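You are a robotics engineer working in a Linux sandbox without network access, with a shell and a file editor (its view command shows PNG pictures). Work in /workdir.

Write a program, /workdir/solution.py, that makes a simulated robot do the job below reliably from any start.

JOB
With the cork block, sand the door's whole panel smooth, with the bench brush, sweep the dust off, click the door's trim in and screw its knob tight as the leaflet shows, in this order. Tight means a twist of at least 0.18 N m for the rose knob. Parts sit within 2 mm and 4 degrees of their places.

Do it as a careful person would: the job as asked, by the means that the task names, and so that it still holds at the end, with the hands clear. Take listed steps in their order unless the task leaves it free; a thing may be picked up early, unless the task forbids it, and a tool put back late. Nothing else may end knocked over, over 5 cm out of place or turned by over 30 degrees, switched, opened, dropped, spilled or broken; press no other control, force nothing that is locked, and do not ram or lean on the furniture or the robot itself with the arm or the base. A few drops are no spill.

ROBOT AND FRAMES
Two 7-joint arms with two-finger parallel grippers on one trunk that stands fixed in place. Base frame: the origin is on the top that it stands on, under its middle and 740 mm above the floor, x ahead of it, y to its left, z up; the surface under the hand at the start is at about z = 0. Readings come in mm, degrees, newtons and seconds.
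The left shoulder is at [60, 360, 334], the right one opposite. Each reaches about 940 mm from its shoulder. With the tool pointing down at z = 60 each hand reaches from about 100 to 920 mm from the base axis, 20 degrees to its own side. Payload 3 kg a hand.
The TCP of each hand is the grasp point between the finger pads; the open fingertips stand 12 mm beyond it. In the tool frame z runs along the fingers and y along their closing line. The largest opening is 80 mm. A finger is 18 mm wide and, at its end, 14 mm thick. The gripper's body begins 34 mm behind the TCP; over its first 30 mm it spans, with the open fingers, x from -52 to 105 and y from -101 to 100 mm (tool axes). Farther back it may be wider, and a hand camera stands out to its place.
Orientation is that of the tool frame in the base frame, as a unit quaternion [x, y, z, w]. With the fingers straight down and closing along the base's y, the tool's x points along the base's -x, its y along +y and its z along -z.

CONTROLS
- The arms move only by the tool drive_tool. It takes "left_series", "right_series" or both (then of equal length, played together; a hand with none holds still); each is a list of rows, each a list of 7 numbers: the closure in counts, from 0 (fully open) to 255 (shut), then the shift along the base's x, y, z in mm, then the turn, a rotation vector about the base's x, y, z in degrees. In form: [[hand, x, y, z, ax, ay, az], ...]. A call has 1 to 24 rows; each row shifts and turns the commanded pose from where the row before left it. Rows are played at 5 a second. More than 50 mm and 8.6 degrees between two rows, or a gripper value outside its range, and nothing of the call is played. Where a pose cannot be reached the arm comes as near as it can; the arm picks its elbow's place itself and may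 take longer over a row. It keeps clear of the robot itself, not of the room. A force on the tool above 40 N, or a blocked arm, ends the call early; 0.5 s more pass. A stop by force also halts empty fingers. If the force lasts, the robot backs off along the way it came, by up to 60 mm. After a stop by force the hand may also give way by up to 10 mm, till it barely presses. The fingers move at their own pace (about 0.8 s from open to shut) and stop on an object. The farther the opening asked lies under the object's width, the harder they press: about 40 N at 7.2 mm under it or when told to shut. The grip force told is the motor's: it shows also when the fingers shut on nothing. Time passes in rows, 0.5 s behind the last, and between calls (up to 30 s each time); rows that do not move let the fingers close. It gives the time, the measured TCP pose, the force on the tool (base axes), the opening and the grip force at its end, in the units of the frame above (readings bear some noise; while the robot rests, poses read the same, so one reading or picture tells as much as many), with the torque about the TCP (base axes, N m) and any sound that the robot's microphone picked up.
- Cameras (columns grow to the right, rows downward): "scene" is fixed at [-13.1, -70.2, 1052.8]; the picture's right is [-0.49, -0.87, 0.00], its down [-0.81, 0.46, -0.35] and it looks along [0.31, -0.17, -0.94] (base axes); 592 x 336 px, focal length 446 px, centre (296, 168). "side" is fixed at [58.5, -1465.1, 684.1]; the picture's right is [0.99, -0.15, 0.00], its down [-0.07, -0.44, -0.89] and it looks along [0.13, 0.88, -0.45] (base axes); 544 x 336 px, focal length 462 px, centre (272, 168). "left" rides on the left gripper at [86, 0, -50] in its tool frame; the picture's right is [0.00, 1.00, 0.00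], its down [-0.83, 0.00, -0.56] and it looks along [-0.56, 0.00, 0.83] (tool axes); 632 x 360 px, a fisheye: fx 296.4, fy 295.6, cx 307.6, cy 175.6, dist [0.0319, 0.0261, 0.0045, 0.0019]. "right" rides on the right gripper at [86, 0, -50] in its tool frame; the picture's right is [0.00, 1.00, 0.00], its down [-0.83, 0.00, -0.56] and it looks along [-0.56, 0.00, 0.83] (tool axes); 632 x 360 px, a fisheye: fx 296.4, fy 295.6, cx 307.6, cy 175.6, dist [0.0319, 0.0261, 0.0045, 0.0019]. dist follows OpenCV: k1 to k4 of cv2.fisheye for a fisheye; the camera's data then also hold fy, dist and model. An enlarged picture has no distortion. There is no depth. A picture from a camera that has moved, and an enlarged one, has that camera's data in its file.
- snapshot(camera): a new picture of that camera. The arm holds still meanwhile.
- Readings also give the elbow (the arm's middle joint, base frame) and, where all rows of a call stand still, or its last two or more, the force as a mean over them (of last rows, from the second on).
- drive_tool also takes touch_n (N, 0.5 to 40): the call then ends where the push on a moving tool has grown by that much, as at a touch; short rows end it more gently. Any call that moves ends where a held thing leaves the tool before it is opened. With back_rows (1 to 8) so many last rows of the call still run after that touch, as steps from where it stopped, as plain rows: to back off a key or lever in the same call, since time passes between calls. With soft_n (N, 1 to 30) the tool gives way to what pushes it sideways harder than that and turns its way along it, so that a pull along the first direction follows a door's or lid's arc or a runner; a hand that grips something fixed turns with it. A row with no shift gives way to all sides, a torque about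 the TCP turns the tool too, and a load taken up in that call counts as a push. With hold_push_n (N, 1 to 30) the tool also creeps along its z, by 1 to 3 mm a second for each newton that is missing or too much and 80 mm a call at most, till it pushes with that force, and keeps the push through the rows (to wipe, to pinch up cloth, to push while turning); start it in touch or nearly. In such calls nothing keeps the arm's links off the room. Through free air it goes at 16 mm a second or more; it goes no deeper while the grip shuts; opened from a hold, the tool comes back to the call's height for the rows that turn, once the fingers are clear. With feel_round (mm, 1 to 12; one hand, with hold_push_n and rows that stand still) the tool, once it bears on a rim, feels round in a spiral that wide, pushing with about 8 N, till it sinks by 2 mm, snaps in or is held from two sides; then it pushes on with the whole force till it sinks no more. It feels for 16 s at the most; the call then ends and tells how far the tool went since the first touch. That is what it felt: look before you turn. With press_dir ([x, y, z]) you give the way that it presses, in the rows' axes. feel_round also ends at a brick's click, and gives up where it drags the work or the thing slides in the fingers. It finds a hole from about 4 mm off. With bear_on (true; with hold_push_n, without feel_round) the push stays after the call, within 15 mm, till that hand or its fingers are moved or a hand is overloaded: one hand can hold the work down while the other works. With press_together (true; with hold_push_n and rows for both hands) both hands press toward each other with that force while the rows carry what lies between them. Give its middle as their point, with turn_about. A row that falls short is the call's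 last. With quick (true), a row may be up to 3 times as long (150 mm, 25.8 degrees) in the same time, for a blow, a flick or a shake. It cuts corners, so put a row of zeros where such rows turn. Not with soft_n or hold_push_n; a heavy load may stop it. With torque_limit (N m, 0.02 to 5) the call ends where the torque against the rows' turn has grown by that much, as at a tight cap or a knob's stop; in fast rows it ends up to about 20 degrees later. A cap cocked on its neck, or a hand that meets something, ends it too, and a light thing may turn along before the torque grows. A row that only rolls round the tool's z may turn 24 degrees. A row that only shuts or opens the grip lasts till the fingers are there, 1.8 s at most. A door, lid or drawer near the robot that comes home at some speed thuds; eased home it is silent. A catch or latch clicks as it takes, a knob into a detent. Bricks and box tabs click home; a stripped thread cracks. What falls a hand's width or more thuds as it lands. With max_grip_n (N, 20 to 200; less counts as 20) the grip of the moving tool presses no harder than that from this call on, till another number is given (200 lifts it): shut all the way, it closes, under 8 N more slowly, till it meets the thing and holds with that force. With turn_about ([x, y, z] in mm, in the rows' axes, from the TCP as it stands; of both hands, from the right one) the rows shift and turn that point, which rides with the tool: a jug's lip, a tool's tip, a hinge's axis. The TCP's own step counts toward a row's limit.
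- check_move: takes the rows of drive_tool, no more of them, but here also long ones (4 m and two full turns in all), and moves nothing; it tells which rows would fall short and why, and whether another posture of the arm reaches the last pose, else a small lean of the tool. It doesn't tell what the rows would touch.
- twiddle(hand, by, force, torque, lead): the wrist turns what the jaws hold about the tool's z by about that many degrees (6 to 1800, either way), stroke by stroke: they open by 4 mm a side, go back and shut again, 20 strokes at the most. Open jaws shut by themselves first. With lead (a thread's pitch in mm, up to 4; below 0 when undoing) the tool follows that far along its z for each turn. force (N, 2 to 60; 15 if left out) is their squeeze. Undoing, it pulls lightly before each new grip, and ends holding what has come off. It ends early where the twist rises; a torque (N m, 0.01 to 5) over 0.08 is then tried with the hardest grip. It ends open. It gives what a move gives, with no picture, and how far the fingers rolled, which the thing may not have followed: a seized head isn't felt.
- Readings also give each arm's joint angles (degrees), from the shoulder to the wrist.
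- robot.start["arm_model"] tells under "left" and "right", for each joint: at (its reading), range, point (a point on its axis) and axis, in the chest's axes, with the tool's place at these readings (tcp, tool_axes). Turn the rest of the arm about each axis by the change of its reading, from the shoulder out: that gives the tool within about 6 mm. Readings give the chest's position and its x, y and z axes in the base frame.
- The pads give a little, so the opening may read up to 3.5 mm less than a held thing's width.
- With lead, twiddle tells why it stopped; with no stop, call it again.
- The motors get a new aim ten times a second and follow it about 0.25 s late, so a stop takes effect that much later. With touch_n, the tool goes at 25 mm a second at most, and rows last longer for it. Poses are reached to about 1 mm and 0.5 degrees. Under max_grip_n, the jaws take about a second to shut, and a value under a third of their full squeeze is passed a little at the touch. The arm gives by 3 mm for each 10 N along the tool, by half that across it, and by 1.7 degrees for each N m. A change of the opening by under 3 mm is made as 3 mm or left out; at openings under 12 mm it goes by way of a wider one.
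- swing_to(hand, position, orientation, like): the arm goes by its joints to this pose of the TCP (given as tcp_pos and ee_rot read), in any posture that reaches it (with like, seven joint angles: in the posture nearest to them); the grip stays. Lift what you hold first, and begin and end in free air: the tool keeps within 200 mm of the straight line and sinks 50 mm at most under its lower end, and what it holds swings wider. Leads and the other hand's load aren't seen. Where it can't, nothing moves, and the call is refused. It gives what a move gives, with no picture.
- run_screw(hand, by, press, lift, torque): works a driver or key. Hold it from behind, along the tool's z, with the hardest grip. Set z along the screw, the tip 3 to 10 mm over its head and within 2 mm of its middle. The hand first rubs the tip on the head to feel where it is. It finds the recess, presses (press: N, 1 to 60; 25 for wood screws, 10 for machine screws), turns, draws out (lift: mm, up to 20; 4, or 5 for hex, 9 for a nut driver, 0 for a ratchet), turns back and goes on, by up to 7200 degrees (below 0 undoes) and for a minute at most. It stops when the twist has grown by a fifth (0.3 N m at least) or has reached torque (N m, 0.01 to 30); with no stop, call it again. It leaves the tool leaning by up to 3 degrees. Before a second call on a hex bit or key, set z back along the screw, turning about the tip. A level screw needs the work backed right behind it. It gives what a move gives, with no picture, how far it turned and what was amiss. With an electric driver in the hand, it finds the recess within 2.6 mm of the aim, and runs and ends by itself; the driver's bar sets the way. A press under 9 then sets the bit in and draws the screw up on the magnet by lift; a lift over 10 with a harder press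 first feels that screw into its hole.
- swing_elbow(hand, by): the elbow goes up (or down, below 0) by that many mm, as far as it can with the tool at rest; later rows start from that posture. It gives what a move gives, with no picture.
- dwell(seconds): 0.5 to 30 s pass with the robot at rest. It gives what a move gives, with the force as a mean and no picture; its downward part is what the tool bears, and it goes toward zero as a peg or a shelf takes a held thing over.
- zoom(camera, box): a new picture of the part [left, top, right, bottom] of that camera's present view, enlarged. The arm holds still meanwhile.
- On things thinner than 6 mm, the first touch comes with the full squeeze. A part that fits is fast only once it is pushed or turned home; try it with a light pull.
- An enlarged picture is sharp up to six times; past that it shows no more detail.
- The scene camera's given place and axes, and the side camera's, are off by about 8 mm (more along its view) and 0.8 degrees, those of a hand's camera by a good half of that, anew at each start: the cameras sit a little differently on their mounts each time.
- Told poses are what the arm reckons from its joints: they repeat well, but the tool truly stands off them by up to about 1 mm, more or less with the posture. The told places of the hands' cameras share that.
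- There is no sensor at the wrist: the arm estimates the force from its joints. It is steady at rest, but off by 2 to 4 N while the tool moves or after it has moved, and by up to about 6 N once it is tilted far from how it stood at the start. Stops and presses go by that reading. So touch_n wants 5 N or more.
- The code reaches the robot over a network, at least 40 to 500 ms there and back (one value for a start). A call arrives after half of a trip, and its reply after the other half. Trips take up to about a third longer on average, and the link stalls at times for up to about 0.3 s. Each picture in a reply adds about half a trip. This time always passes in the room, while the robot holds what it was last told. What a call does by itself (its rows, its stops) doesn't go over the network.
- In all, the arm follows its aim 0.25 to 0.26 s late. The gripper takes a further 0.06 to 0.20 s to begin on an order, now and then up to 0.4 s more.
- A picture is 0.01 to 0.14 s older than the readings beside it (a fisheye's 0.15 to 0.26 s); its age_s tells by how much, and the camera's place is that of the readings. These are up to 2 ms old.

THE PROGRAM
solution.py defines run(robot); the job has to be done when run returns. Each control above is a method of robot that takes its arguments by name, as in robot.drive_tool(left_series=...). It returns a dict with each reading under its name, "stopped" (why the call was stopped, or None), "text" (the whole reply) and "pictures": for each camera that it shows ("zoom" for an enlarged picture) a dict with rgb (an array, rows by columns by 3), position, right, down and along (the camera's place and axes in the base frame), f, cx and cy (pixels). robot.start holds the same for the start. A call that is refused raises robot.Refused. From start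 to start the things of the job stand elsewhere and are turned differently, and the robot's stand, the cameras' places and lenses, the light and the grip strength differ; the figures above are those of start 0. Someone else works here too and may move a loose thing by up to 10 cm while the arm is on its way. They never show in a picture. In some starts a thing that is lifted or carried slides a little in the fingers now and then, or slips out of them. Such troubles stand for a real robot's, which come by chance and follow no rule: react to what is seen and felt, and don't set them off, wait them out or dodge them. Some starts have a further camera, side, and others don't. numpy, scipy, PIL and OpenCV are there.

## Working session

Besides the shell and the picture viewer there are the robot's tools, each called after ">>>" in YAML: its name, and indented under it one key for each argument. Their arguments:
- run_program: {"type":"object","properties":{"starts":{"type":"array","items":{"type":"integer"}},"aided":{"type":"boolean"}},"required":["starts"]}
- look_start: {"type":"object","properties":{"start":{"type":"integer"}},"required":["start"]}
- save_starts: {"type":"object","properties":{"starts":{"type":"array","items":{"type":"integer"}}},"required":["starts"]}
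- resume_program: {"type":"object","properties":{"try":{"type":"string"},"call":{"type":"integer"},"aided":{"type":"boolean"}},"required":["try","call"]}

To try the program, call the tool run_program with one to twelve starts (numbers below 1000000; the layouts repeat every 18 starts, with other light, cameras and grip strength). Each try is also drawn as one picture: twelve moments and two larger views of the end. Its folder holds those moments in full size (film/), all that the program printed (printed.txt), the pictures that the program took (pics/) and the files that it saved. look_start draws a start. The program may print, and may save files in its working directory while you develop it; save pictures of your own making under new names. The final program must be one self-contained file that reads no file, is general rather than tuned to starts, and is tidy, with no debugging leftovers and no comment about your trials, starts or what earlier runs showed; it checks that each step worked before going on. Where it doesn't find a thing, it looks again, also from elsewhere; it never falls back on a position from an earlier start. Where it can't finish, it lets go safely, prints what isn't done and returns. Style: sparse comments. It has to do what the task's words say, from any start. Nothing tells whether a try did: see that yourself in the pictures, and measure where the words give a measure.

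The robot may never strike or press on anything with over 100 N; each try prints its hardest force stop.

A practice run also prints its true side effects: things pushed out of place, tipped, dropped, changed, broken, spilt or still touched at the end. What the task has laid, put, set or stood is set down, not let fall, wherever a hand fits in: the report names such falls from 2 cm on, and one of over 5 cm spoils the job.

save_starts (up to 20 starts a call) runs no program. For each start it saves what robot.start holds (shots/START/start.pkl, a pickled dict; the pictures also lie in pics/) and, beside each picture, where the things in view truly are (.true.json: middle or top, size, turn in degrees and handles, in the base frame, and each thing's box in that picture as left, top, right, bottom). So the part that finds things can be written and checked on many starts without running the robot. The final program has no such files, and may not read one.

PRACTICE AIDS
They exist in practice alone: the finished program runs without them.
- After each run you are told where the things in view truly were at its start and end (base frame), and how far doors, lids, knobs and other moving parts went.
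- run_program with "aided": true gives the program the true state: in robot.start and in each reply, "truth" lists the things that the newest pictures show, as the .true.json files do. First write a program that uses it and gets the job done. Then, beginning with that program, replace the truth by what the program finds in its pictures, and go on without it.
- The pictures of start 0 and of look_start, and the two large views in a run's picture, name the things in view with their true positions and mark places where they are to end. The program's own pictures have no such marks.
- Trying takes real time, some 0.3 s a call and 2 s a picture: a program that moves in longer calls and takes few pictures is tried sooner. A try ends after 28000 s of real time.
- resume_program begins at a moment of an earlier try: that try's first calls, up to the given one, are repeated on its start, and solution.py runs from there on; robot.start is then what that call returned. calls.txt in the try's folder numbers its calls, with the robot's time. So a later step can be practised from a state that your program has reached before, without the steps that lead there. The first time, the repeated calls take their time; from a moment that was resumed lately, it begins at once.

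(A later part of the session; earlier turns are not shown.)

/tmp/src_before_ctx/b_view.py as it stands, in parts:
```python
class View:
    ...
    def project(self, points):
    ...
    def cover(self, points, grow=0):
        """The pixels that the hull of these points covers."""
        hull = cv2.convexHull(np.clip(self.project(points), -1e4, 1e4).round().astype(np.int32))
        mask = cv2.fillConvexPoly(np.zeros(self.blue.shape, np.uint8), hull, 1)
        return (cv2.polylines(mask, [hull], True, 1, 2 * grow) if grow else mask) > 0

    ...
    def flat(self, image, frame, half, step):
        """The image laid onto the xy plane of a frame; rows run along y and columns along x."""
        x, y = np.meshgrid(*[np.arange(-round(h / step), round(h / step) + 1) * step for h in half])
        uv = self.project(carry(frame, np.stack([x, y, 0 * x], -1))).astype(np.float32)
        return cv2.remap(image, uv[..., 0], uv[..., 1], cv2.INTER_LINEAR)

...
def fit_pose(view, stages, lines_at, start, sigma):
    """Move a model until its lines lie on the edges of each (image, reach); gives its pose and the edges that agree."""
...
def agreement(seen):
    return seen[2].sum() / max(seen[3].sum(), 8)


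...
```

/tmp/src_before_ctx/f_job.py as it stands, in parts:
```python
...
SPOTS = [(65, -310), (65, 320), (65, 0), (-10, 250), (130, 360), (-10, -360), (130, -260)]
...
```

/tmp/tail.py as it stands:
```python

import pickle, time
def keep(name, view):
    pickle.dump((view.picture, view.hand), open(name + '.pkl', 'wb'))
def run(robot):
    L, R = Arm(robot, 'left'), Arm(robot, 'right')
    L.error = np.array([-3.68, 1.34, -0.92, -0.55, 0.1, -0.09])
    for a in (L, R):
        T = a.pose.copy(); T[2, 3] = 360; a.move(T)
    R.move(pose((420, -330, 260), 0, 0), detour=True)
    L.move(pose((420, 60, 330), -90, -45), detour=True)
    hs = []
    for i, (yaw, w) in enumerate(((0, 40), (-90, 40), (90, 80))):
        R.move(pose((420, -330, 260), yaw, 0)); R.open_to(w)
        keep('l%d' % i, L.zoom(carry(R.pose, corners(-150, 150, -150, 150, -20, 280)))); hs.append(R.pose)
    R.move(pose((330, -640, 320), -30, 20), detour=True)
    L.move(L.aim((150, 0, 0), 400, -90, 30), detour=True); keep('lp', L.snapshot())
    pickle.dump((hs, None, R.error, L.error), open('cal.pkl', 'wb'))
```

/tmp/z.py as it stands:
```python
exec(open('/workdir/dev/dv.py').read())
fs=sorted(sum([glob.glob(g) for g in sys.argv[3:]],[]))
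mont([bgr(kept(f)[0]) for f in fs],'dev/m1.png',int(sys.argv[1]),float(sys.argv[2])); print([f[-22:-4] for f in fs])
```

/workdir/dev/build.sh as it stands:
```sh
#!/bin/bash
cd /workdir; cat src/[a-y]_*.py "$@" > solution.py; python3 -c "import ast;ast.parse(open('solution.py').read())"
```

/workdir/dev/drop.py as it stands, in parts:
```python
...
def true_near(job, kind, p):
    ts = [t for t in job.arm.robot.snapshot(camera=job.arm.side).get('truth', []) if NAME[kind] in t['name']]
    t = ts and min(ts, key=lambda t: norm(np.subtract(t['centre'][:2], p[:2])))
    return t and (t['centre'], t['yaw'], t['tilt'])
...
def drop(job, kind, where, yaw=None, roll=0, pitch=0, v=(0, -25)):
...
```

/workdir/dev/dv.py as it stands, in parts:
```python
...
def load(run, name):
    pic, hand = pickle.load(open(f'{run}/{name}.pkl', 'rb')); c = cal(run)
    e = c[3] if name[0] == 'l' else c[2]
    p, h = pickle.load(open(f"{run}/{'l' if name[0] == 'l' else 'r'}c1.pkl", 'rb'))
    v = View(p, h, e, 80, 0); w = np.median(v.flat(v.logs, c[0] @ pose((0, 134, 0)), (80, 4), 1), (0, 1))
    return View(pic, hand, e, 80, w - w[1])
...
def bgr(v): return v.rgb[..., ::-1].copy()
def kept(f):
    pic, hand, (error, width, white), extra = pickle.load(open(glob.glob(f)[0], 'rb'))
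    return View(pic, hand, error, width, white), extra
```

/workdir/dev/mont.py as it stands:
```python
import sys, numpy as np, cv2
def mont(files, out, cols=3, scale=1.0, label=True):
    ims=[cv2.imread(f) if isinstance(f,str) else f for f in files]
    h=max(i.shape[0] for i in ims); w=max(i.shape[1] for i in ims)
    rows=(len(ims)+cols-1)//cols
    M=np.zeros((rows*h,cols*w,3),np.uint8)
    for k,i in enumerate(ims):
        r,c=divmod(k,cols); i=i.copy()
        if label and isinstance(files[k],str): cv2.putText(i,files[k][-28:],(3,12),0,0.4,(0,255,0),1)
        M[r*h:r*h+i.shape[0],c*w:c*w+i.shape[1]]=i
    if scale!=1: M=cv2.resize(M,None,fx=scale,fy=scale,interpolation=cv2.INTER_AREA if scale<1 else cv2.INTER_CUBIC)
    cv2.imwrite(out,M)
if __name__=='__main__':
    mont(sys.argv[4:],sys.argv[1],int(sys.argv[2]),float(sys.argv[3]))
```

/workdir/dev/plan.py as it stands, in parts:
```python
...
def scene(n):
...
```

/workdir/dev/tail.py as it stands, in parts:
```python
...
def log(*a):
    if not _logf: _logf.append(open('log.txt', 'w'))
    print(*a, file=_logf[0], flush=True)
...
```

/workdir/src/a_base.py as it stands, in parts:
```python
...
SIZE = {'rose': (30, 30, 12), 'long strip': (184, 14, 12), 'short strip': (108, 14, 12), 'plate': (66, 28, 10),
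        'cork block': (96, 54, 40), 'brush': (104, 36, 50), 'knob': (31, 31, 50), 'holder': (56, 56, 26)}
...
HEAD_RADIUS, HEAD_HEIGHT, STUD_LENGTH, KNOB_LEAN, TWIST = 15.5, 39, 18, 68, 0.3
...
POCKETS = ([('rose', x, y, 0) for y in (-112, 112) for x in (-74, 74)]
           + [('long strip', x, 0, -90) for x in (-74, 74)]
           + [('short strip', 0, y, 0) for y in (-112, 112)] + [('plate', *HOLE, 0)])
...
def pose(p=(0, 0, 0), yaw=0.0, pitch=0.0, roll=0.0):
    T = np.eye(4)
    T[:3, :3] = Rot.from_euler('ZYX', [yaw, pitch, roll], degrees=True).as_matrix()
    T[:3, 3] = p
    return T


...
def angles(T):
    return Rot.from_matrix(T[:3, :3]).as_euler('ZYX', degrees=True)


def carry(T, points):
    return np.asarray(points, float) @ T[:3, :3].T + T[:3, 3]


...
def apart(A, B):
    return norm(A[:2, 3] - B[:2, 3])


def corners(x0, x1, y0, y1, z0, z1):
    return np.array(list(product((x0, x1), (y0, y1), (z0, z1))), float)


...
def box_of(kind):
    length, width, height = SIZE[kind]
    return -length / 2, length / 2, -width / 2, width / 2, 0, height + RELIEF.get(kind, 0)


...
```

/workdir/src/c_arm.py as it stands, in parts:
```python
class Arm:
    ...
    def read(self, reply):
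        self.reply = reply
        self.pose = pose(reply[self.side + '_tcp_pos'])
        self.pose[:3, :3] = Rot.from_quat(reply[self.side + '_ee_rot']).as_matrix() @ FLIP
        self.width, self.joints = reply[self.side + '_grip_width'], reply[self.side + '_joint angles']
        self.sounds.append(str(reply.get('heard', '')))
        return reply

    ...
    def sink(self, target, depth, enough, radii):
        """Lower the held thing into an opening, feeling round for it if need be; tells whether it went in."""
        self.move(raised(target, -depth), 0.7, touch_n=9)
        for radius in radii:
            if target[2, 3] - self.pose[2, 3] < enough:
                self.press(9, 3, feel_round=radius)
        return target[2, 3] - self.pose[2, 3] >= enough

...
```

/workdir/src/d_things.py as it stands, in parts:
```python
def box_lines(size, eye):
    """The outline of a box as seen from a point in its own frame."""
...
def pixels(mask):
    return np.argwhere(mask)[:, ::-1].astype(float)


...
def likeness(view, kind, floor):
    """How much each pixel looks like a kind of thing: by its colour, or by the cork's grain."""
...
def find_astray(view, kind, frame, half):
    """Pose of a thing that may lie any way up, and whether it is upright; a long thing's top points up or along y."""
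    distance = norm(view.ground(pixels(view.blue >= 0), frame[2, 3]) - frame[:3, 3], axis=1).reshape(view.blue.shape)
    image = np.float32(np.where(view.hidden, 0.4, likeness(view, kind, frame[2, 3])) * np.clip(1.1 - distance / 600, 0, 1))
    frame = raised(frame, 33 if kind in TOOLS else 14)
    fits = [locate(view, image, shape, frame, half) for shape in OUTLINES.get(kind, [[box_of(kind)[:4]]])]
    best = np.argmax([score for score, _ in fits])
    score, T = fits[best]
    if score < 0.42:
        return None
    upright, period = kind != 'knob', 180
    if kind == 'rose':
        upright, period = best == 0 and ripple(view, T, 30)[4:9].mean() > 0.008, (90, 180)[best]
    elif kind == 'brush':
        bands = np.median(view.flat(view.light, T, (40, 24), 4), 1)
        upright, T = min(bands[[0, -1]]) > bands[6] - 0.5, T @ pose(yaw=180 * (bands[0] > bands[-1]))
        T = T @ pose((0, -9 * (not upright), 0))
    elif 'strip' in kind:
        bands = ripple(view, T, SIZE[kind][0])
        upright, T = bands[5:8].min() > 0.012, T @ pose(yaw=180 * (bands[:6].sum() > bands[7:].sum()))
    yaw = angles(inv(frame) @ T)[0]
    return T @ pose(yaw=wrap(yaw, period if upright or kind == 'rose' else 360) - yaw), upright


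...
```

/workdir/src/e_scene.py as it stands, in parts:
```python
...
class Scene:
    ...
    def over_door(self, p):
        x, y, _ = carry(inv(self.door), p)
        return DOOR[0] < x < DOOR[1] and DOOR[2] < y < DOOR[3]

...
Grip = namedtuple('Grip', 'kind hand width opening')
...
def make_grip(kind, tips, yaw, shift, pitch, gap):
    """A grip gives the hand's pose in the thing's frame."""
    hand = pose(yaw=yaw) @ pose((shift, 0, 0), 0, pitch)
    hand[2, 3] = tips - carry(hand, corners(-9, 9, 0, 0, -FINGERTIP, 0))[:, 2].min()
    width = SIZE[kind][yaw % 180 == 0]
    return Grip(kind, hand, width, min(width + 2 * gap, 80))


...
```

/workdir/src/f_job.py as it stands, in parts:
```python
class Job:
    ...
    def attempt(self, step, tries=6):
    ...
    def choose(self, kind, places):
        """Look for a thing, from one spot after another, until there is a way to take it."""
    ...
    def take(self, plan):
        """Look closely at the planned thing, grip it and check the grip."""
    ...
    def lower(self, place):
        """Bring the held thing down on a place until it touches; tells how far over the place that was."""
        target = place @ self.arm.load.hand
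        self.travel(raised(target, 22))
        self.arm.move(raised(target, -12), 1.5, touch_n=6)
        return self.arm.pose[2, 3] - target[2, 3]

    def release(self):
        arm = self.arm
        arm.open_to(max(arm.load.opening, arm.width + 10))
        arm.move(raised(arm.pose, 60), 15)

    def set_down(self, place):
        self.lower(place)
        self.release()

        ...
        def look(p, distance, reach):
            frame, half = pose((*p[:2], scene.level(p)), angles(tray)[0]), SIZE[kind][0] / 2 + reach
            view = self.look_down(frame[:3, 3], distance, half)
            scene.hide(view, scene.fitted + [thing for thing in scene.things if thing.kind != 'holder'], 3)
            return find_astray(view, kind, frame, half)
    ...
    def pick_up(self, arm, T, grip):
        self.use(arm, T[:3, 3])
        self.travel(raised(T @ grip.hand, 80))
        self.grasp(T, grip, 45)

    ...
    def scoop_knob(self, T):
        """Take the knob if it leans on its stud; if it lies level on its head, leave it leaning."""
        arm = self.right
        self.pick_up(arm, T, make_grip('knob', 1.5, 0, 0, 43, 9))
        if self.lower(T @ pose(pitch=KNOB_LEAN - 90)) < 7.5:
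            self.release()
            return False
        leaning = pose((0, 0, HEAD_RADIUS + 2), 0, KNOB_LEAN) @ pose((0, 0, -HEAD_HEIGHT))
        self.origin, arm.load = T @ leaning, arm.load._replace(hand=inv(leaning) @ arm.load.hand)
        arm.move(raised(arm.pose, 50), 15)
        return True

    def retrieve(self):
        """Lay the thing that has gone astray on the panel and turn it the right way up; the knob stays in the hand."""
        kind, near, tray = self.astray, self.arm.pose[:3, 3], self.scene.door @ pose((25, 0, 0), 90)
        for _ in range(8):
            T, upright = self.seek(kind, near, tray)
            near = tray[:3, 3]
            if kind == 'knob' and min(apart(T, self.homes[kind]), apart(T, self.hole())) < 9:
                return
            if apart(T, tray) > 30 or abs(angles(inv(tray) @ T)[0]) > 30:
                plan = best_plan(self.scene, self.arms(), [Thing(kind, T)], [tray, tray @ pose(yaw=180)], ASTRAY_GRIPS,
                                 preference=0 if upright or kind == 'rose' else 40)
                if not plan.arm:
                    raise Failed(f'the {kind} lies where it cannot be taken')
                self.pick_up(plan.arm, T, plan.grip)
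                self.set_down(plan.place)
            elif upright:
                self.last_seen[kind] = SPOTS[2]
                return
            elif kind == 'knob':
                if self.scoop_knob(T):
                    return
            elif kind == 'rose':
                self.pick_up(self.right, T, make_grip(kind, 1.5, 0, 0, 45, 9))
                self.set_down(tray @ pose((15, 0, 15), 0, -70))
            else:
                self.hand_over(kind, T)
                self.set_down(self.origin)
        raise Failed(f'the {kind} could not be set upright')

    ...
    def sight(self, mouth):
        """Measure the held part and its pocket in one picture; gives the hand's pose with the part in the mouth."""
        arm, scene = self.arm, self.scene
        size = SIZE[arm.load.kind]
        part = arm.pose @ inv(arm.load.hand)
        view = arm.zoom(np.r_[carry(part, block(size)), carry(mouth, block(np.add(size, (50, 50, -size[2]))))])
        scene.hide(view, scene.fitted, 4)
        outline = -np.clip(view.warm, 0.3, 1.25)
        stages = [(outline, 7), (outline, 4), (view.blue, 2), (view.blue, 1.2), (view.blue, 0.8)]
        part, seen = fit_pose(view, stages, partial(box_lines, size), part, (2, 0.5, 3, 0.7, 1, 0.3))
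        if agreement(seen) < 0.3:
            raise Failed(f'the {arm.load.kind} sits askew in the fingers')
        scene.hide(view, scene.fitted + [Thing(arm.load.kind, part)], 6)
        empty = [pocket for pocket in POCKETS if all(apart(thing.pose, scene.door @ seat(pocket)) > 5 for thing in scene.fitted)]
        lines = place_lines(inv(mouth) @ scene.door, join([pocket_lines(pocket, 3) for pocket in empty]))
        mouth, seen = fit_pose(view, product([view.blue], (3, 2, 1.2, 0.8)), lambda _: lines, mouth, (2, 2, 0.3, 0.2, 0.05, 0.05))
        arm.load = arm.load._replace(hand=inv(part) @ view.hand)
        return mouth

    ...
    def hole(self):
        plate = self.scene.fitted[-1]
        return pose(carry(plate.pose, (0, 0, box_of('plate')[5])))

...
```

View /workdir/dev/m1.png

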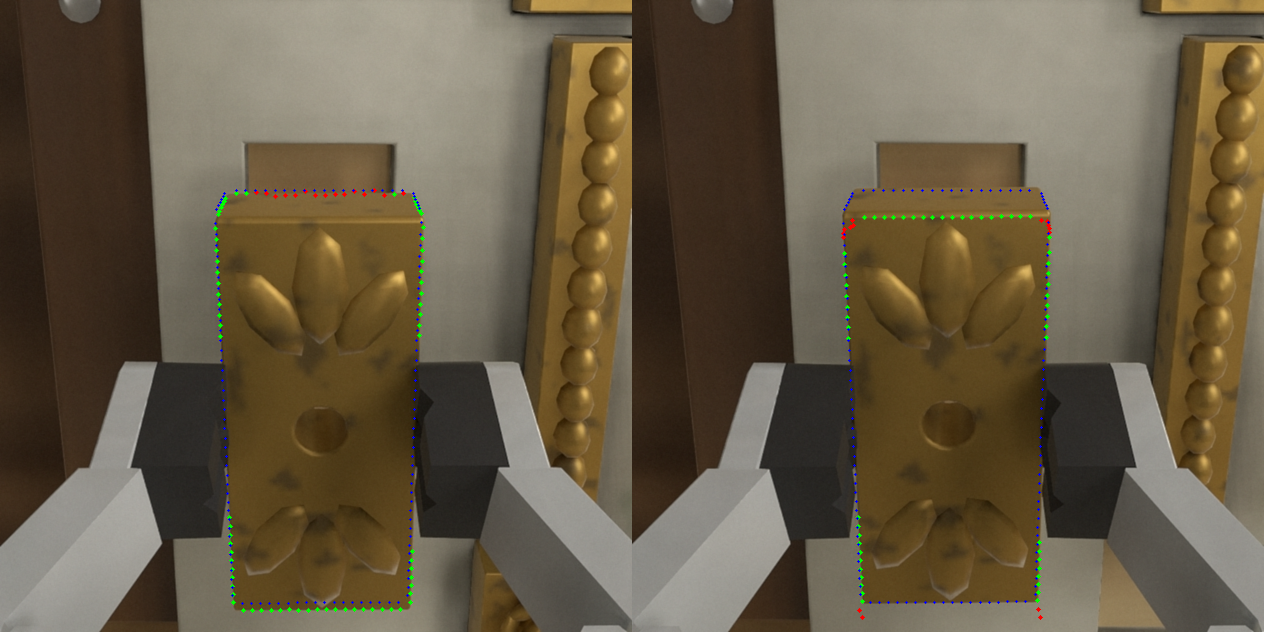

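```bash
cd /workdir; cat > /tmp/s2.py <<'EOF'
exec(open('/workdir/dev/dv.py').read())
from multiprocessing import Pool
fs=[f for f in sorted(glob.glob('runs/0[23]*/*sight.pkl'))]
def one(f):
    v,ex=kept(f); g=Grip(*ex[1]); part=v.hand@inv(g.hand); size=SIZE[g.kind]
    for k,T in ex[3]: v.hidden|=v.cover(carry(T,corners(*box_of(k))),4)
    y=cv2.GaussianBlur(v.yellow,(0,0),1.5)
    res={}
    for name,o in (('warm',-np.clip(v.warm,0.3,1.25)),('gold',-np.clip(y,0.1,0.35)),('both',-np.clip(v.warm,0.3,1.1)-2*np.clip(y,0.1,0.35))):
        out=[]
        for dx,dz in ((0,0),(2,0),(-2,0),(0,-3),(1.5,1.5),(-1.5,-3)):
            T,seen=fit_pose(v,[(o,7),(o,4),(v.blue,2),(v.blue,1.2),(v.blue,0.8)],partial(box_lines,size),part@pose((dx,0,dz)),(2,0.5,3,0.7,1,0.3))
            d=inv(part)@T; out.append([*d[:3,3],angles(d)[0],agreement(seen)])
        res[name]=np.array(out)
    ref=np.median(np.concatenate(list(res.values())),0)
    return f,g,ref,{k:(int((norm(r[:,:2]-ref[:2],axis=1)>0.5).sum()),r[:,4].mean()) for k,r in res.items()}
with Pool(4) as p: R=p.map(one,fs)
tot={}
for f,g,ref,r in R:
    for k in r: tot[k]=tot.get(k,0)+r[k][0]
    if any(x[0] for x in r.values()) or ref[4]<0.5: print(f[5:-10],g.kind,angles(g.hand)[:2].round(),ref,{k:'%d %.2f'%x for k,x in r.items()})
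print(len(R),tot)
EOF
nproc; time python3 /tmp/s2.py
```

```text
2
020_start0/053 short strip [ 0. 20.] [-0.7   0.06  0.73  0.07  0.98] {'warm': '0 0.98', 'gold': '1 0.95', 'both': '0 0.98'}
020_start0/059 plate [ 0. 20.] [ 0.86  0.05 -3.46 -0.08  0.74] {'warm': '2 0.76', 'gold': '0 0.74', 'both': '0 0.74'}
026_start22/020 rose [ 0. 35.] [-0.51  0.18  0.67 -0.05  0.96] {'warm': '0 0.96', 'gold': '5 0.49', 'both': '2 0.76'}
026_start22/021 rose [ 0. 35.] [-2.89  0.18 -0.44  0.21  0.96] {'warm': '0 0.96', 'gold': '3 0.69', 'both': '0 0.96'}
026_start22/022 rose [ 0. 35.] [-3.74  0.03  0.21  0.25  0.82] {'warm': '0 0.82', 'gold': '1 0.76', 'both': '0 0.82'}
026_start22/038 long strip [0. 0.] [-0.45  0.05  0.4   0.01  0.83] {'warm': '0 0.83', 'gold': '2 0.76', 'both': '0 0.83'}
026_start27/020 rose [ 0. 35.] [ 0.32 -0.03  0.64 -0.03  0.93] {'warm': '0 0.93', 'gold': '2 0.90', 'both': '0 0.93'}
026_start27/023 rose [ 0. 35.] [-2.88 -0.22  0.44 -0.18  0.4 ] {'warm': '6 0.42', 'gold': '6 0.47', 'both': '6 0.44'}
026_start27/026 rose [ 0. 35.] [-1.51  0.04  0.64 -0.12  0.54] {'warm': '6 0.51', 'gold': '6 0.57', 'both': '6 0.56'}
026_start27/029 rose [ 0. 35.] [-0.28 -0.    0.47 -0.04  0.54] {'warm': '5 0.58', 'gold': '4 0.58', 'both': '5 0.58'}
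026_start27/032 rose [ 0. 35.] [-0.05 -0.    0.5  -0.01  0.55] {'warm': '3 0.49', 'gold': '4 0.57', 'both': '3 0.48'}
026_start27/035 rose [ 0. 35.] [-1.75  0.01  0.62 -0.16  0.47] {'warm': '6 0.46', 'gold': '6 0.47', 'both': '6 0.47'}
027_start21/034 long strip [0. 0.] [0.67 0.1  1.27 0.06 0.8 ] {'warm': '3 0.83', 'gold': '2 0.82', 'both': '2 0.82'}
027_start21/052 plate [ 0. 20.] [0.46 0.23 0.85 0.1  0.83] {'warm': '2 0.78', 'gold': '0 0.83', 'both': '0 0.83'}
027_start35/032 long strip [ 0. 10.] [ 0.06 -0.1   0.52  0.11  1.  ] {'warm': '1 0.99', 'gold': '0 1.00', 'both': '1 0.99'}
027_start35/035 long strip [ 0. 10.] [-0.11 -0.05  0.6   0.2   1.  ] {'warm': '1 0.99', 'gold': '1 0.99', 'both': '1 0.99'}
027_start35/041 long strip [ 0. 10.] [ 0.41 -0.12  0.7  -0.1   1.  ] {'warm': '2 0.98', 'gold': '2 0.98', 'both': '2 0.98'}
027_start35/044 long strip [ 0. 10.] [ 0.18 -0.02  0.45  0.24  1.  ] {'warm': '1 0.98', 'gold': '1 0.98', 'both': '1 0.98'}
036_start21/022 plate [ 0. 20.] [-0.33  0.2   0.6   0.27  0.8 ] {'warm': '3 0.79', 'gold': '0 0.80', 'both': '2 0.79'}
55 {'warm': 41, 'gold': 46, 'both': 37}
real	0m29.925s
user	0m57.867s
sys	0m0.605s
```

```bash
cd /workdir; cat > /tmp/s3.py <<'EOF'
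exec(open('/workdir/dev/dv.py').read())
ims=[]
for f in sys.argv[1:]:
    v,ex=kept('runs/'+f+'_sight.pkl'); g=Grip(*ex[1]); part=v.hand@inv(g.hand); size=SIZE[g.kind]
    b=bgr(v)
    for p in v.project(carry(part,box_lines(size,carry(inv(part),v.eye))[0])): cv2.circle(b,tuple(p.round().astype(int)),1,(255,0,0),-1)
    y=cv2.GaussianBlur(v.yellow,(0,0),1.5)
    g8=lambda a,lo,hi: cv2.cvtColor((np.clip((a-lo)/(hi-lo),0,1)*255).astype(np.uint8),cv2.COLOR_GRAY2BGR)
    ims.append([b,g8(v.warm,0.3,1.25),g8(y,0.1,0.35)])
mont([r[k] for k in range(3) for r in ims],'dev/m1.png',len(ims),0.5)
EOF
python3 /tmp/s3.py 026_start27/023 026_start22/020 027_start21/034 027_start35/041 036_start21/022
```

```text
(no output)
```

View /workdir/dev/m1.png

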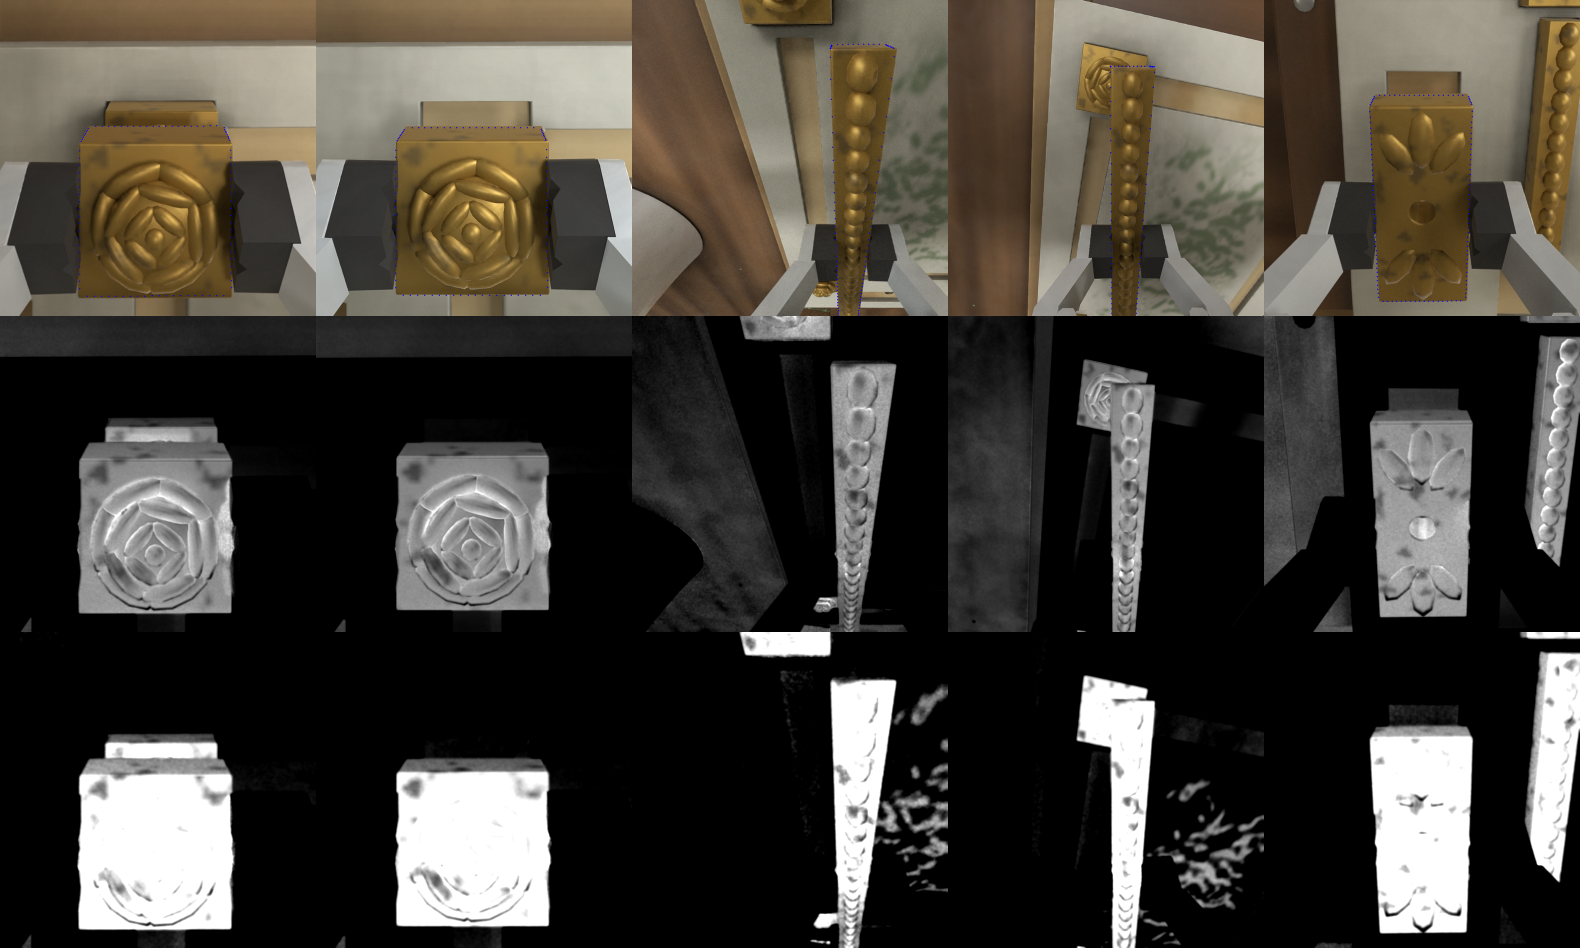

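```bash
cd /workdir; python3 - <<'EOF'
s=open('/tmp/s2.py').read()
s=s.replace("fs=[f for f in sorted(glob.glob('runs/0[23]*/*sight.pkl'))]","fs=[f for f in sorted(glob.glob('runs/0[23]*/*sight.pkl')) if not ('start27' in f and int(f[-13:-10])>20) and not ('start35' in f and int(f[-13:-10])>30)]")
s=s.replace("(('warm',-np.clip(v.warm,0.3,1.25)),('gold',-np.clip(y,0.1,0.35)),('both',-np.clip(v.warm,0.3,1.1)-2*np.clip(y,0.1,0.35)))","(('w.8',-np.clip(v.warm,0.35,0.8)),('w.7',-np.clip(v.warm,0.45,0.7)),('both',-np.clip(v.warm,0.4,0.75)-2*np.clip(y,0.12,0.25)))")
s=s.replace("return f,g,ref,","if '21/034' in f: print(res['both'])\n    return f,g,ref,")
open('/tmp/s2.py','w').write(s)
EOF
python3 /tmp/s2.py
```

```text
[[ 0.67  0.1   1.3   0.06  0.8 ]
 [ 0.68  0.1   1.3   0.06  0.8 ]
 [-0.13  0.14  1.15  0.03  0.88]
 [-0.13  0.15  1.1   0.03  0.87]
 [ 0.68  0.09  1.3   0.06  0.78]
 [-0.13  0.15  1.1   0.03  0.87]]
020_start0/059 plate [ 0. 20.] [ 0.86  0.05 -3.46 -0.08  0.74] {'w.8': '2 0.76', 'w.7': '0 0.74', 'both': '0 0.74'}
027_start21/034 long strip [0. 0.] [0.67 0.1  1.27 0.06 0.8 ] {'w.8': '2 0.82', 'w.7': '3 0.83', 'both': '3 0.83'}
027_start21/052 plate [ 0. 20.] [0.47 0.23 0.85 0.1  0.83] {'w.8': '3 0.75', 'w.7': '0 0.83', 'both': '0 0.83'}
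036_start21/022 plate [ 0. 20.] [-0.33  0.2   0.6   0.27  0.8 ] {'w.8': '3 0.79', 'w.7': '0 0.80', 'both': '0 0.80'}
44 {'w.8': 10, 'w.7': 3, 'both': 3}
```

```bash
cd /workdir; for r in runs/02[0-7]*/log.txt; do echo -n "$r: "; grep -E "^plan|sink" $r | awk '/^plan/{k=$2} /sink/{printf "%s:%s ", substr(k,1,2), $3}'; echo; done; python3 /tmp/z.py 5 0.4 'runs/036_start21/02[6-9]_look.pkl' 'runs/034_start21/01[2-7]_look.pkl'; grep -A3 "seek knob" runs/036_start21/log.txt | grep -v "score\|swing" | tail -22 | cut -c1-150
```

```text
runs/021_start0/log.txt: 
runs/022_start1/log.txt: 
runs/023_start1/log.txt: 
runs/024_start1/log.txt: 
runs/025_start1/log.txt: 
runs/026_start22/log.txt: ro:-1.1 ro:-0.1 ro:2.9 ro:3.1 ro:2.9 ro:2.6 lo:1.6 lo:3.4 lo:2.6 sh:3.3 sh:2.8 pl:3.0 kn:12.1 
runs/026_start27/log.txt: 
runs/027_start21/log.txt: ro:2.8 ro:3.0 ro:3.2 ro:2.9 lo:2.5 lo:3.2 sh:3.6 sh:3.0 pl:2.4 kn:11.9 
runs/027_start35/log.txt: ro:3.0 ro:3.5 ro:2.4 ro:2.6 
['4_start21/012_look', '4_start21/013_look', '4_start21/014_look', '4_start21/015_look', '4_start21/016_look', '4_start21/017_look', '6_start21/026_look', '6_start21/027_look', '6_start21/028_look', '6_start21/029_look']
     truth ([356.0, -293.0, 52.0], 16.0, 136)
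  picked up [ 0.  0. 16.] [ 0. 43.] dz -0.8 r t1176 p[ 360.4 -283.9   70.5] a[94.7 43.   0.5] F[ 1  0 -1] w29.7 q[ 15  10  15 156 -55  52 -16]
  lowered 3.7 r t1181 p[ 361.  -289.8   48.2] a[93.9 20.7 -0.1] F[2 2 0] w29.7 q[  6   8   8 162 -60  25 -23]
--
  seek knob [ 367.  -287.2   30. ] 121 not upright
     truth ([367.0, -298.0, 52.0], 0.0, 137)
  picked up [ 0.  0. 15.] [180.  10.] dz -0.0 l t1221 p[ 366.8 -287.5   69.9] a[-59.1  10.2   0. ] F[ 1  0 -1] w29.3 q[59 56  8 70 -6 65  8]
--
  seek knob [ 360.5 -282.8   30. ] 85 not upright
     truth ([354.0, -292.0, 52.0], -31.0, 136)
  picked up [ 0.  0. 16.] [ 0. 43.] dz -0.2 r t1267 p[ 360.1 -282.9   71.5] a[85.4 43.2  0.3] F[ 2  2 -3] w30.1 q[ 12  12  17 153 -48  56 -14]
  lowered 4.3 r t1272 p[ 360.5 -289.1   49.4] a[84.8 21.  -0.1] F[ 3  0 -1] w30.1 q[  3   8  11 161 -52  28 -20]
--
  seek knob [ 363.7 -284.7   30. ] 94 not upright
     truth ([359.0, -294.0, 52.0], -34.0, 137)
  picked up [ 0.  0. 16.] [ 0. 43.] dz 0.4 r t1311 p[ 362.7 -284.4   71.1] a[93.9 43.  -0. ] F[ 1  1 -2] w30.1 q[  4  11  24 155 -57  54 -14]
  lowered 4.0 r t1316 p[ 364.6 -290.4   49.8] a[94.2 20.9  0.2] F[ 2  0 -2] w30.1 q[ -4   9  18 161 -60  27 -23]
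--
  seek knob [ 371.6 -288.8   29.9] 12 not upright
     truth ([364.0, -296.0, 52.0], -37.0, 137)
  picked up [ 0.  0. 17.] [ 0. 28.] dz 0.0 r t1344 p[ 371.1 -289.3   71.6] a[12.1 27.9 -0.2] F[ 2  1 -1] w29.9 q[-12  11  24 151  -6  47   5]
  lowered 4.7 r t1351 p[ 360.6 -283.7   51.5] a[90.2 28.2  0.4] F[3 1 0] w29.9 q[ -5  10  24 159 -57  37 -17]
```

View /workdir/dev/m1.png

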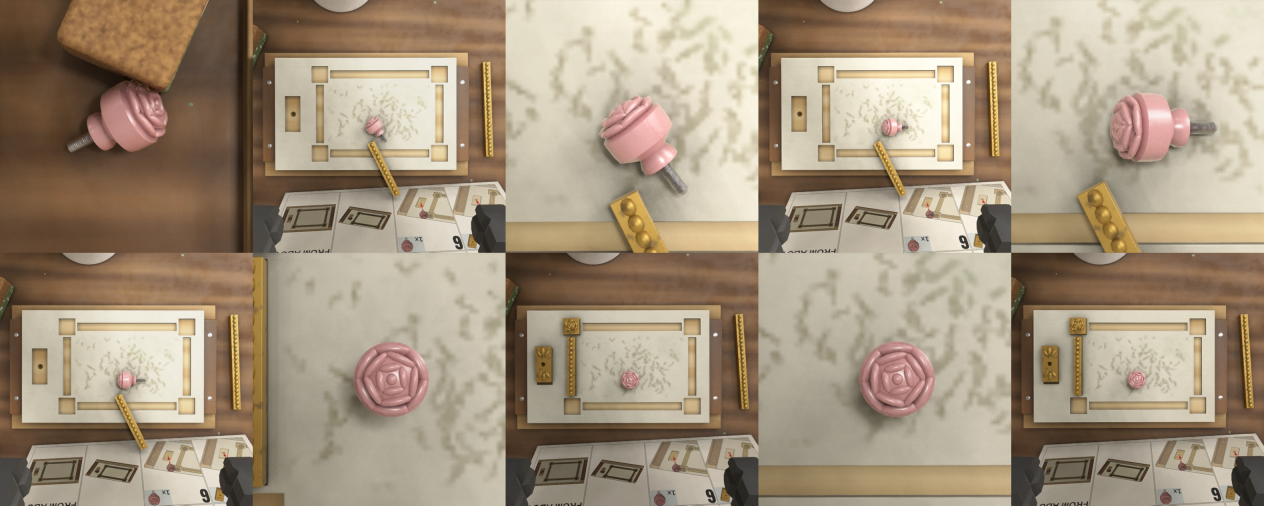

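```bash
cd /workdir; grep -B4 -A9 "sink True 1.6" runs/026_start22/log.txt | W=170 dev/lg.sh | grep -v note; python3 - <<'EOF'
def sub(f, a, b):
    s = open(f).read(); assert a in s, (f, a); open(f, 'w').write(s.replace(a, b))
f='src/d_things.py'
sub(f,'''    upright, period = kind != 'knob', 180
    if kind == 'rose':''','''    upright, period = True, 180
    if kind == 'knob':
        pink = np.float32(pixels(view.flat(image, T, (30, 30), 0.5) > 0.5))
        upright = len(pink) > 0.9 * np.pi * cv2.minEnclosingCircle(pink)[1] ** 2
    elif kind == 'rose':''')
f='src/f_job.py'
sub(f,'''            near = tray[:3, 3]
            if kind == 'knob' and min(apart(T, self.homes[kind]), apart(T, self.hole())) < 9:
                return
            if apart(T, tray) > 30 or abs(angles(inv(tray) @ T)[0]) > 30:
''','''            near, on_tray = tray[:3, 3], apart(T, tray) < 35 and abs(angles(inv(tray) @ T)[0]) < 30
            if upright and (on_tray or kind == 'knob'):
                if self.scene.over_door(T[:3, 3]):
                    self.last_seen[kind] = SPOTS[2]
                return
            if not on_tray:
''')
sub(f,'''            elif upright:
                self.last_seen[kind] = SPOTS[2]
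                return
''','')
sub(f,'''        """Take the knob if it leans on its stud; if it lies level on its head, leave it leaning."""
        arm = self.right
        self.pick_up(arm, T, make_grip('knob', 1.5, 0, 0, 43, 9))
        if self.lower(T @ pose(pitch=KNOB_LEAN - 90)) < 7.5:
            self.release()
            return False
''','''        """Take the knob if it leans on its stud, which then touches early when tipped down; else tip it towards that."""
        arm = self.right
        self.pick_up(arm, T, make_grip('knob', 1.5, 0, 0, 43, 9))
        once, twice = (T @ pose(pitch=k * (KNOB_LEAN - 90)) for k in (1, 2))
        if self.lower(once) < 7.5:
            if self.lower(twice) > 7.5:
                self.lower(once)
            self.release()
            return False
''')
sub(f,'''        outline = -np.clip(view.warm, 0.3, 1.25)
''','''        outline = -np.clip(view.warm, 0.4, 0.75) - 2 * np.clip(cv2.GaussianBlur(view.yellow, (0, 0), 1.5), 0.12, 0.25)
''')
sub('src/c_arm.py','if target[2, 3] - self.pose[2, 3] < enough:','if target[2, 3] - self.pose[2, 3] < enough + 1:')
EOF
cat > /tmp/k.py <<'EOF'
exec(open('/workdir/dev/dv.py').read())
_m=cv2.minEnclosingCircle
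def m(p): r=_m(p); print('%.2f'%(len(p)/np.pi/r[1]**2),end=' '); return r
cv2.minEnclosingCircle=m
for run in ('034','036'):
  for f in sorted(glob.glob('runs/%s_start21/*look.pkl'%run)):
    v,ex=kept(f)
    if v.eye[2]<350 and likeness(v,'knob',30).sum()>3000:
        r=find_astray(v,'knob',pose((*v.eye[:2],30),90),70)
  print()
EOF
python3 /tmp/k.py
```

```text
    press 9 {'feel_round': 3} l t700 p[ 268.  -269.5   44.7] a[-89.   -0.6  -0. ] F[0 2 9] w13.1 q[-92 -45 163  99  20  38 -30] 
   STOP stopped in row 3 (left hand): the arm was blocked (arm near the other arm); the commanded pose is now the measured one l t713 p[ 268.9 -273.5   43.9] a[-88.1  -0.
    press 9 {'feel_round': 6} l t713 p[ 268.9 -273.5   43.9] a[-88.1  -0.6  -0. ] F[-3  4 11] w13.1 q[-92 -46 162  98  20  39 -29] 
    sink True 1.6 l t713 p[ 268.9 -273.5   43.9] a[-88.1  -0.6  -0. ] F[-3  4 11] w13.1 q[-92 -46 162  98  20  39 -29]
   SHORT [ 270. -274.   72.] [-88.  -1.  -0.] l t715 p[ 269.6 -274.2   43.8] a[-88.1  -0.6  -0. ] F[0 0 0] w23.0 q[-92 -46 162  98  20  39 -29]
   SHORT [ 261. -293.   63.] [-90.  -1.   0.] l t717 p[ 269.6 -274.2   43.7] a[-88.1  -0.6  -0. ] F[-1  0  0] w13.1 q[-92 -46 162  98  20  39 -29]
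   SHORT [ 261. -293.   57.] [-90.  -1.   0.] l t718 p[ 269.6 -274.2   43.7] a[-88.1  -0.6  -0. ] F[0 0 0] w13.1 q[-92 -46 162  98  20  39 -29]
    press 10  l t719 p[ 269.7 -274.6   43.6] a[-88.1  -0.6  -0. ] F[-1  3 10] w13.1 q[-92 -46 162  98  21  39 -29] 
    press 15  l t721 p[ 269.8 -274.6   43.6] a[-88.1  -0.8  -0. ] F[-2  6 15] w13.1 q[-92 -46 162  98  21  39 -29] 
    press 20  l t722 p[ 269.7 -274.6   43.4] a[-88.1  -0.8  -0. ] F[-3  9 20] w13.1 q[-92 -46 162  98  21  38 -29] 
0.66 0.70 0.70 0.70 0.69 0.70 0.70 0.70 0.71 0.70 0.70 0.69 0.69 0.69 0.68 0.72 0.66 0.69 0.70 0.69 0.69 0.65 
0.94 0.94 0.93 0.94 0.95 0.93 0.80 0.76 0.79 0.79 0.78 0.80 0.79 0.79 
```

```bash
cd /workdir; sed -i 's/len(pink) > 0.9 \* np.pi/len(pink) > 0.87 * np.pi/' src/d_things.py; rm -rf /tmp/lock_a; cat > dev/exp8.py <<'EOF'

def run(robot):
    import os
    try: os.mkdir('/tmp/lock_a'); A = True
    except OSError: A = False
    job = Job(robot); job.attempt(job.find_door)
    def home(kind):
        def step():
            job.take(job.choose(kind, [job.scene.door])); job.set_down(job.homes[kind] @ pose(yaw=angles(job.arm.load.hand)[0])); job.astray = None
        return step
    if A:
        log(job.attempt(partial(job.fit, POCKETS[-1]), 2))
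        drop(job, 'knob', (330, -300, 45), pitch=-15, v=(0, 8))
        log(job.attempt(job.set_knob, 2)); log(true_near(job, 'knob', (335, -447)))
        drop(job, 'brush', (330, -260, 70), 0, roll=45, v=(0, 10))
        log(job.attempt(home('brush'), 2))
        drop(job, 'cork block', (200, -400, 60), v=(10, 20))
        log(job.attempt(home('cork block'), 2))
    else:
        drop(job, 'rose', (330, -130, 60), v=(0, -25))
        log(job.attempt(partial(job.fit, POCKETS[2]), 2))
        drop(job, 'long strip', (350, -110, 60), 50, v=(0, -25))
        log(job.attempt(partial(job.fit, POCKETS[4]), 2))
        drop(job, 'long strip', (330, -300, 75), 90, roll=-50, v=(0, -10))
        log(job.attempt(partial(job.fit, POCKETS[5]), 2))
        drop(job, 'short strip', (290, -200, 60), 20, v=(0, -25))
        log(job.attempt(partial(job.fit, POCKETS[6]), 2))
EOF
dev/build.sh dev/tail.py dev/drop.py dev/exp8.py
```

```text
(no output)
```

>>> run_program:
  starts: [7,13]
  aided: true

```text
start 7: the program ran to its end; ended at 897 s after 406 calls; force stops 1, the hardest at 40 N; side effects: none; picture: runs/037_start7/film.png
truly, at the start (base frame, mm): cork block middle [281.0, -568.0, 20.0], turned -10.0 degrees; rough door paint middle [335.0, -284.0, 31.0], turned -90.0 degrees; bench brush middle [194.0, -677.0, 25.0], turned -8.0 degrees; door dust middle [335.0, -284.0, 31.0], turned -90.0 degrees; leaf backplate middle [525.0, -637.0, 6.0], turned -82.0 degrees; corner rose middle [377.0, 98.0, 10.0], turned -82.0 degrees; corner rose middle [474.0, -30.0, 10.0], turned -83.0 degrees; corner rose middle [464.0, 134.0, 10.0], turned -121.0 degrees; corner rose middle [434.0, 60.0, 10.0], turned -77.0 degrees; long beading strip middle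 [364.0, -80.0, 8.0], turned -1.0 degrees; long beading strip middle [319.0, -39.0, 8.0], turned 4.0 degrees; short beading strip middle [277.0, 23.0, 8.0], turned -88.0 degrees; short beading strip middle [186.0, 79.0, 8.0], turned -110.0 degrees; rose knob middle [500.0, -549.0, 33.0], turned -60.0 degrees; door leaflet middle [610.0, -268.0, 133.0], turned -90.0 degrees; knob holder middle [500.0, -549.0, 13.0], turned -60.0 degrees
truly, at the end (base frame, mm): cork block middle [281.0, -568.0, 20.0], turned -10.0 degrees; rough door paint middle [335.0, -284.0, 31.0], turned -90.0 degrees; bench brush middle [194.0, -677.0, 25.0], turned -8.0 degrees; door dust middle [335.0, -284.0, 31.0], turned -90.0 degrees; leaf backplate middle [525.0, -637.0, 6.0], turned -82.0 degrees; corner rose middle [377.0, 98.0, 10.0], turned -82.0 degrees; corner rose middle [474.0, -30.0, 10.0], turned -83.0 degrees; corner rose middle [261.0, -172.0, 35.0], turned -90.0 degrees; corner rose middle [434.0, 60.0, 10.0], turned -77.0 degrees; long beading strip middle [409.0, -284.0, 33.0], turned -90.0 degrees; long beading strip middle [261.0, -284.0, 33.0], turned -90.0 degrees; short beading strip middle [335.0, -396.0, 33.0], turned -90.0 degrees; short beading strip middle [186.0, 79.0, 8.0], turned -110.0 degrees; rose knob middle [500.0, -549.0, 33.0], turned -60.0 degrees; knob holder middle [500.0, -549.0, 13.0], turned -60.0 degrees; door leaflet middle [610.0, -268.0, 133.0], turned -90.0 degrees

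start 13: the program crashed; ended at 435 s after 239 calls; force stops 1, the hardest at 40 N; side effects: none; picture: runs/037_start13/film.png
truly, at the start (base frame, mm): cork block middle [242.0, -591.0, 20.0], turned -5.0 degrees; rough door paint middle [335.0, -284.0, 31.0], turned -90.0 degrees; bench brush middle [405.0, -577.0, 25.0], turned 28.0 degrees; door dust middle [335.0, -284.0, 31.0], turned -90.0 degrees; leaf backplate middle [493.0, -676.0, 6.0], turned -98.0 degrees; corner rose middle [313.0, 97.0, 10.0], turned -107.0 degrees; corner rose middle [395.0, 70.0, 10.0], turned -121.0 degrees; corner rose middle [486.0, 106.0, 10.0], turned -100.0 degrees; corner rose middle [447.0, 44.0, 10.0], turned -92.0 degrees; long beading strip middle [367.0, -66.0, 8.0], turned 2.0 degrees; long beading strip middle [369.0, -18.0, 8.0], turned -8.0 degrees; short beading strip middle [174.0, 3.0, 8.0], turned -112.0 degrees; short beading strip middle [197.0, 61.0, 8.0], turned -90.0 degrees; rose knob middle [527.0, -487.0, 33.0], turned -99.0 degrees; door leaflet middle [587.0, -199.0, 133.0], turned -92.0 degrees; knob holder middle [527.0, -487.0, 13.0], turned -99.0 degrees
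truly, at the end (base frame, mm): cork block middle [242.0, -591.0, 20.0], turned -5.0 degrees; rough door paint middle [335.0, -284.0, 31.0], turned -90.0 degrees; bench brush middle [380.0, -379.0, 55.0], turned 138.0 degrees; door dust middle [335.0, -284.0, 31.0], turned -90.0 degrees; leaf backplate middle [335.0, -447.0, 31.0], turned -90.0 degrees; corner rose middle [313.0, 97.0, 10.0], turned -107.0 degrees; corner rose middle [395.0, 70.0, 10.0], turned -121.0 degrees; corner rose middle [486.0, 106.0, 10.0], turned -100.0 degrees; corner rose middle [447.0, 44.0, 10.0], turned -92.0 degrees; long beading strip middle [367.0, -66.0, 8.0], turned 2.0 degrees; long beading strip middle [369.0, -18.0, 8.0], turned -8.0 degrees; short beading strip middle [174.0, 3.0, 8.0], turned -112.0 degrees; short beading strip middle [197.0, 61.0, 8.0], turned -90.0 degrees; rose knob middle [335.0, -447.0, 49.0], turned 34.0 degrees; foam roller middle [385.0, 570.0, 50.0], turned 0.0 degrees; rose sleeve middle [285.0, 670.0, 48.0], turned 0.0 degrees
Traceback (most recent call last):
  File "solution.py", line 1394, in run
    drop(job, 'cork block', (200, -400, 60), v=(10, 20))
    ~~~~^^^^^^^^^^^^^^^^^^^^^^^^^^^^^^^^^^^^^^^^^^^^^^^^
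  File "solution.py", line 1369, in drop
    plan = job.choose(kind, places); job.take(plan)
  File "solution.py", line 1273, in g
    r = f(self, *a, **k); show(self, r, *a, **k); return r
  File "solution.py", line 896, in choose
    raise Failed(f'no {kind} was seen that can be taken')
<run_path>.Failed: no cork block was seen that can be taken
```

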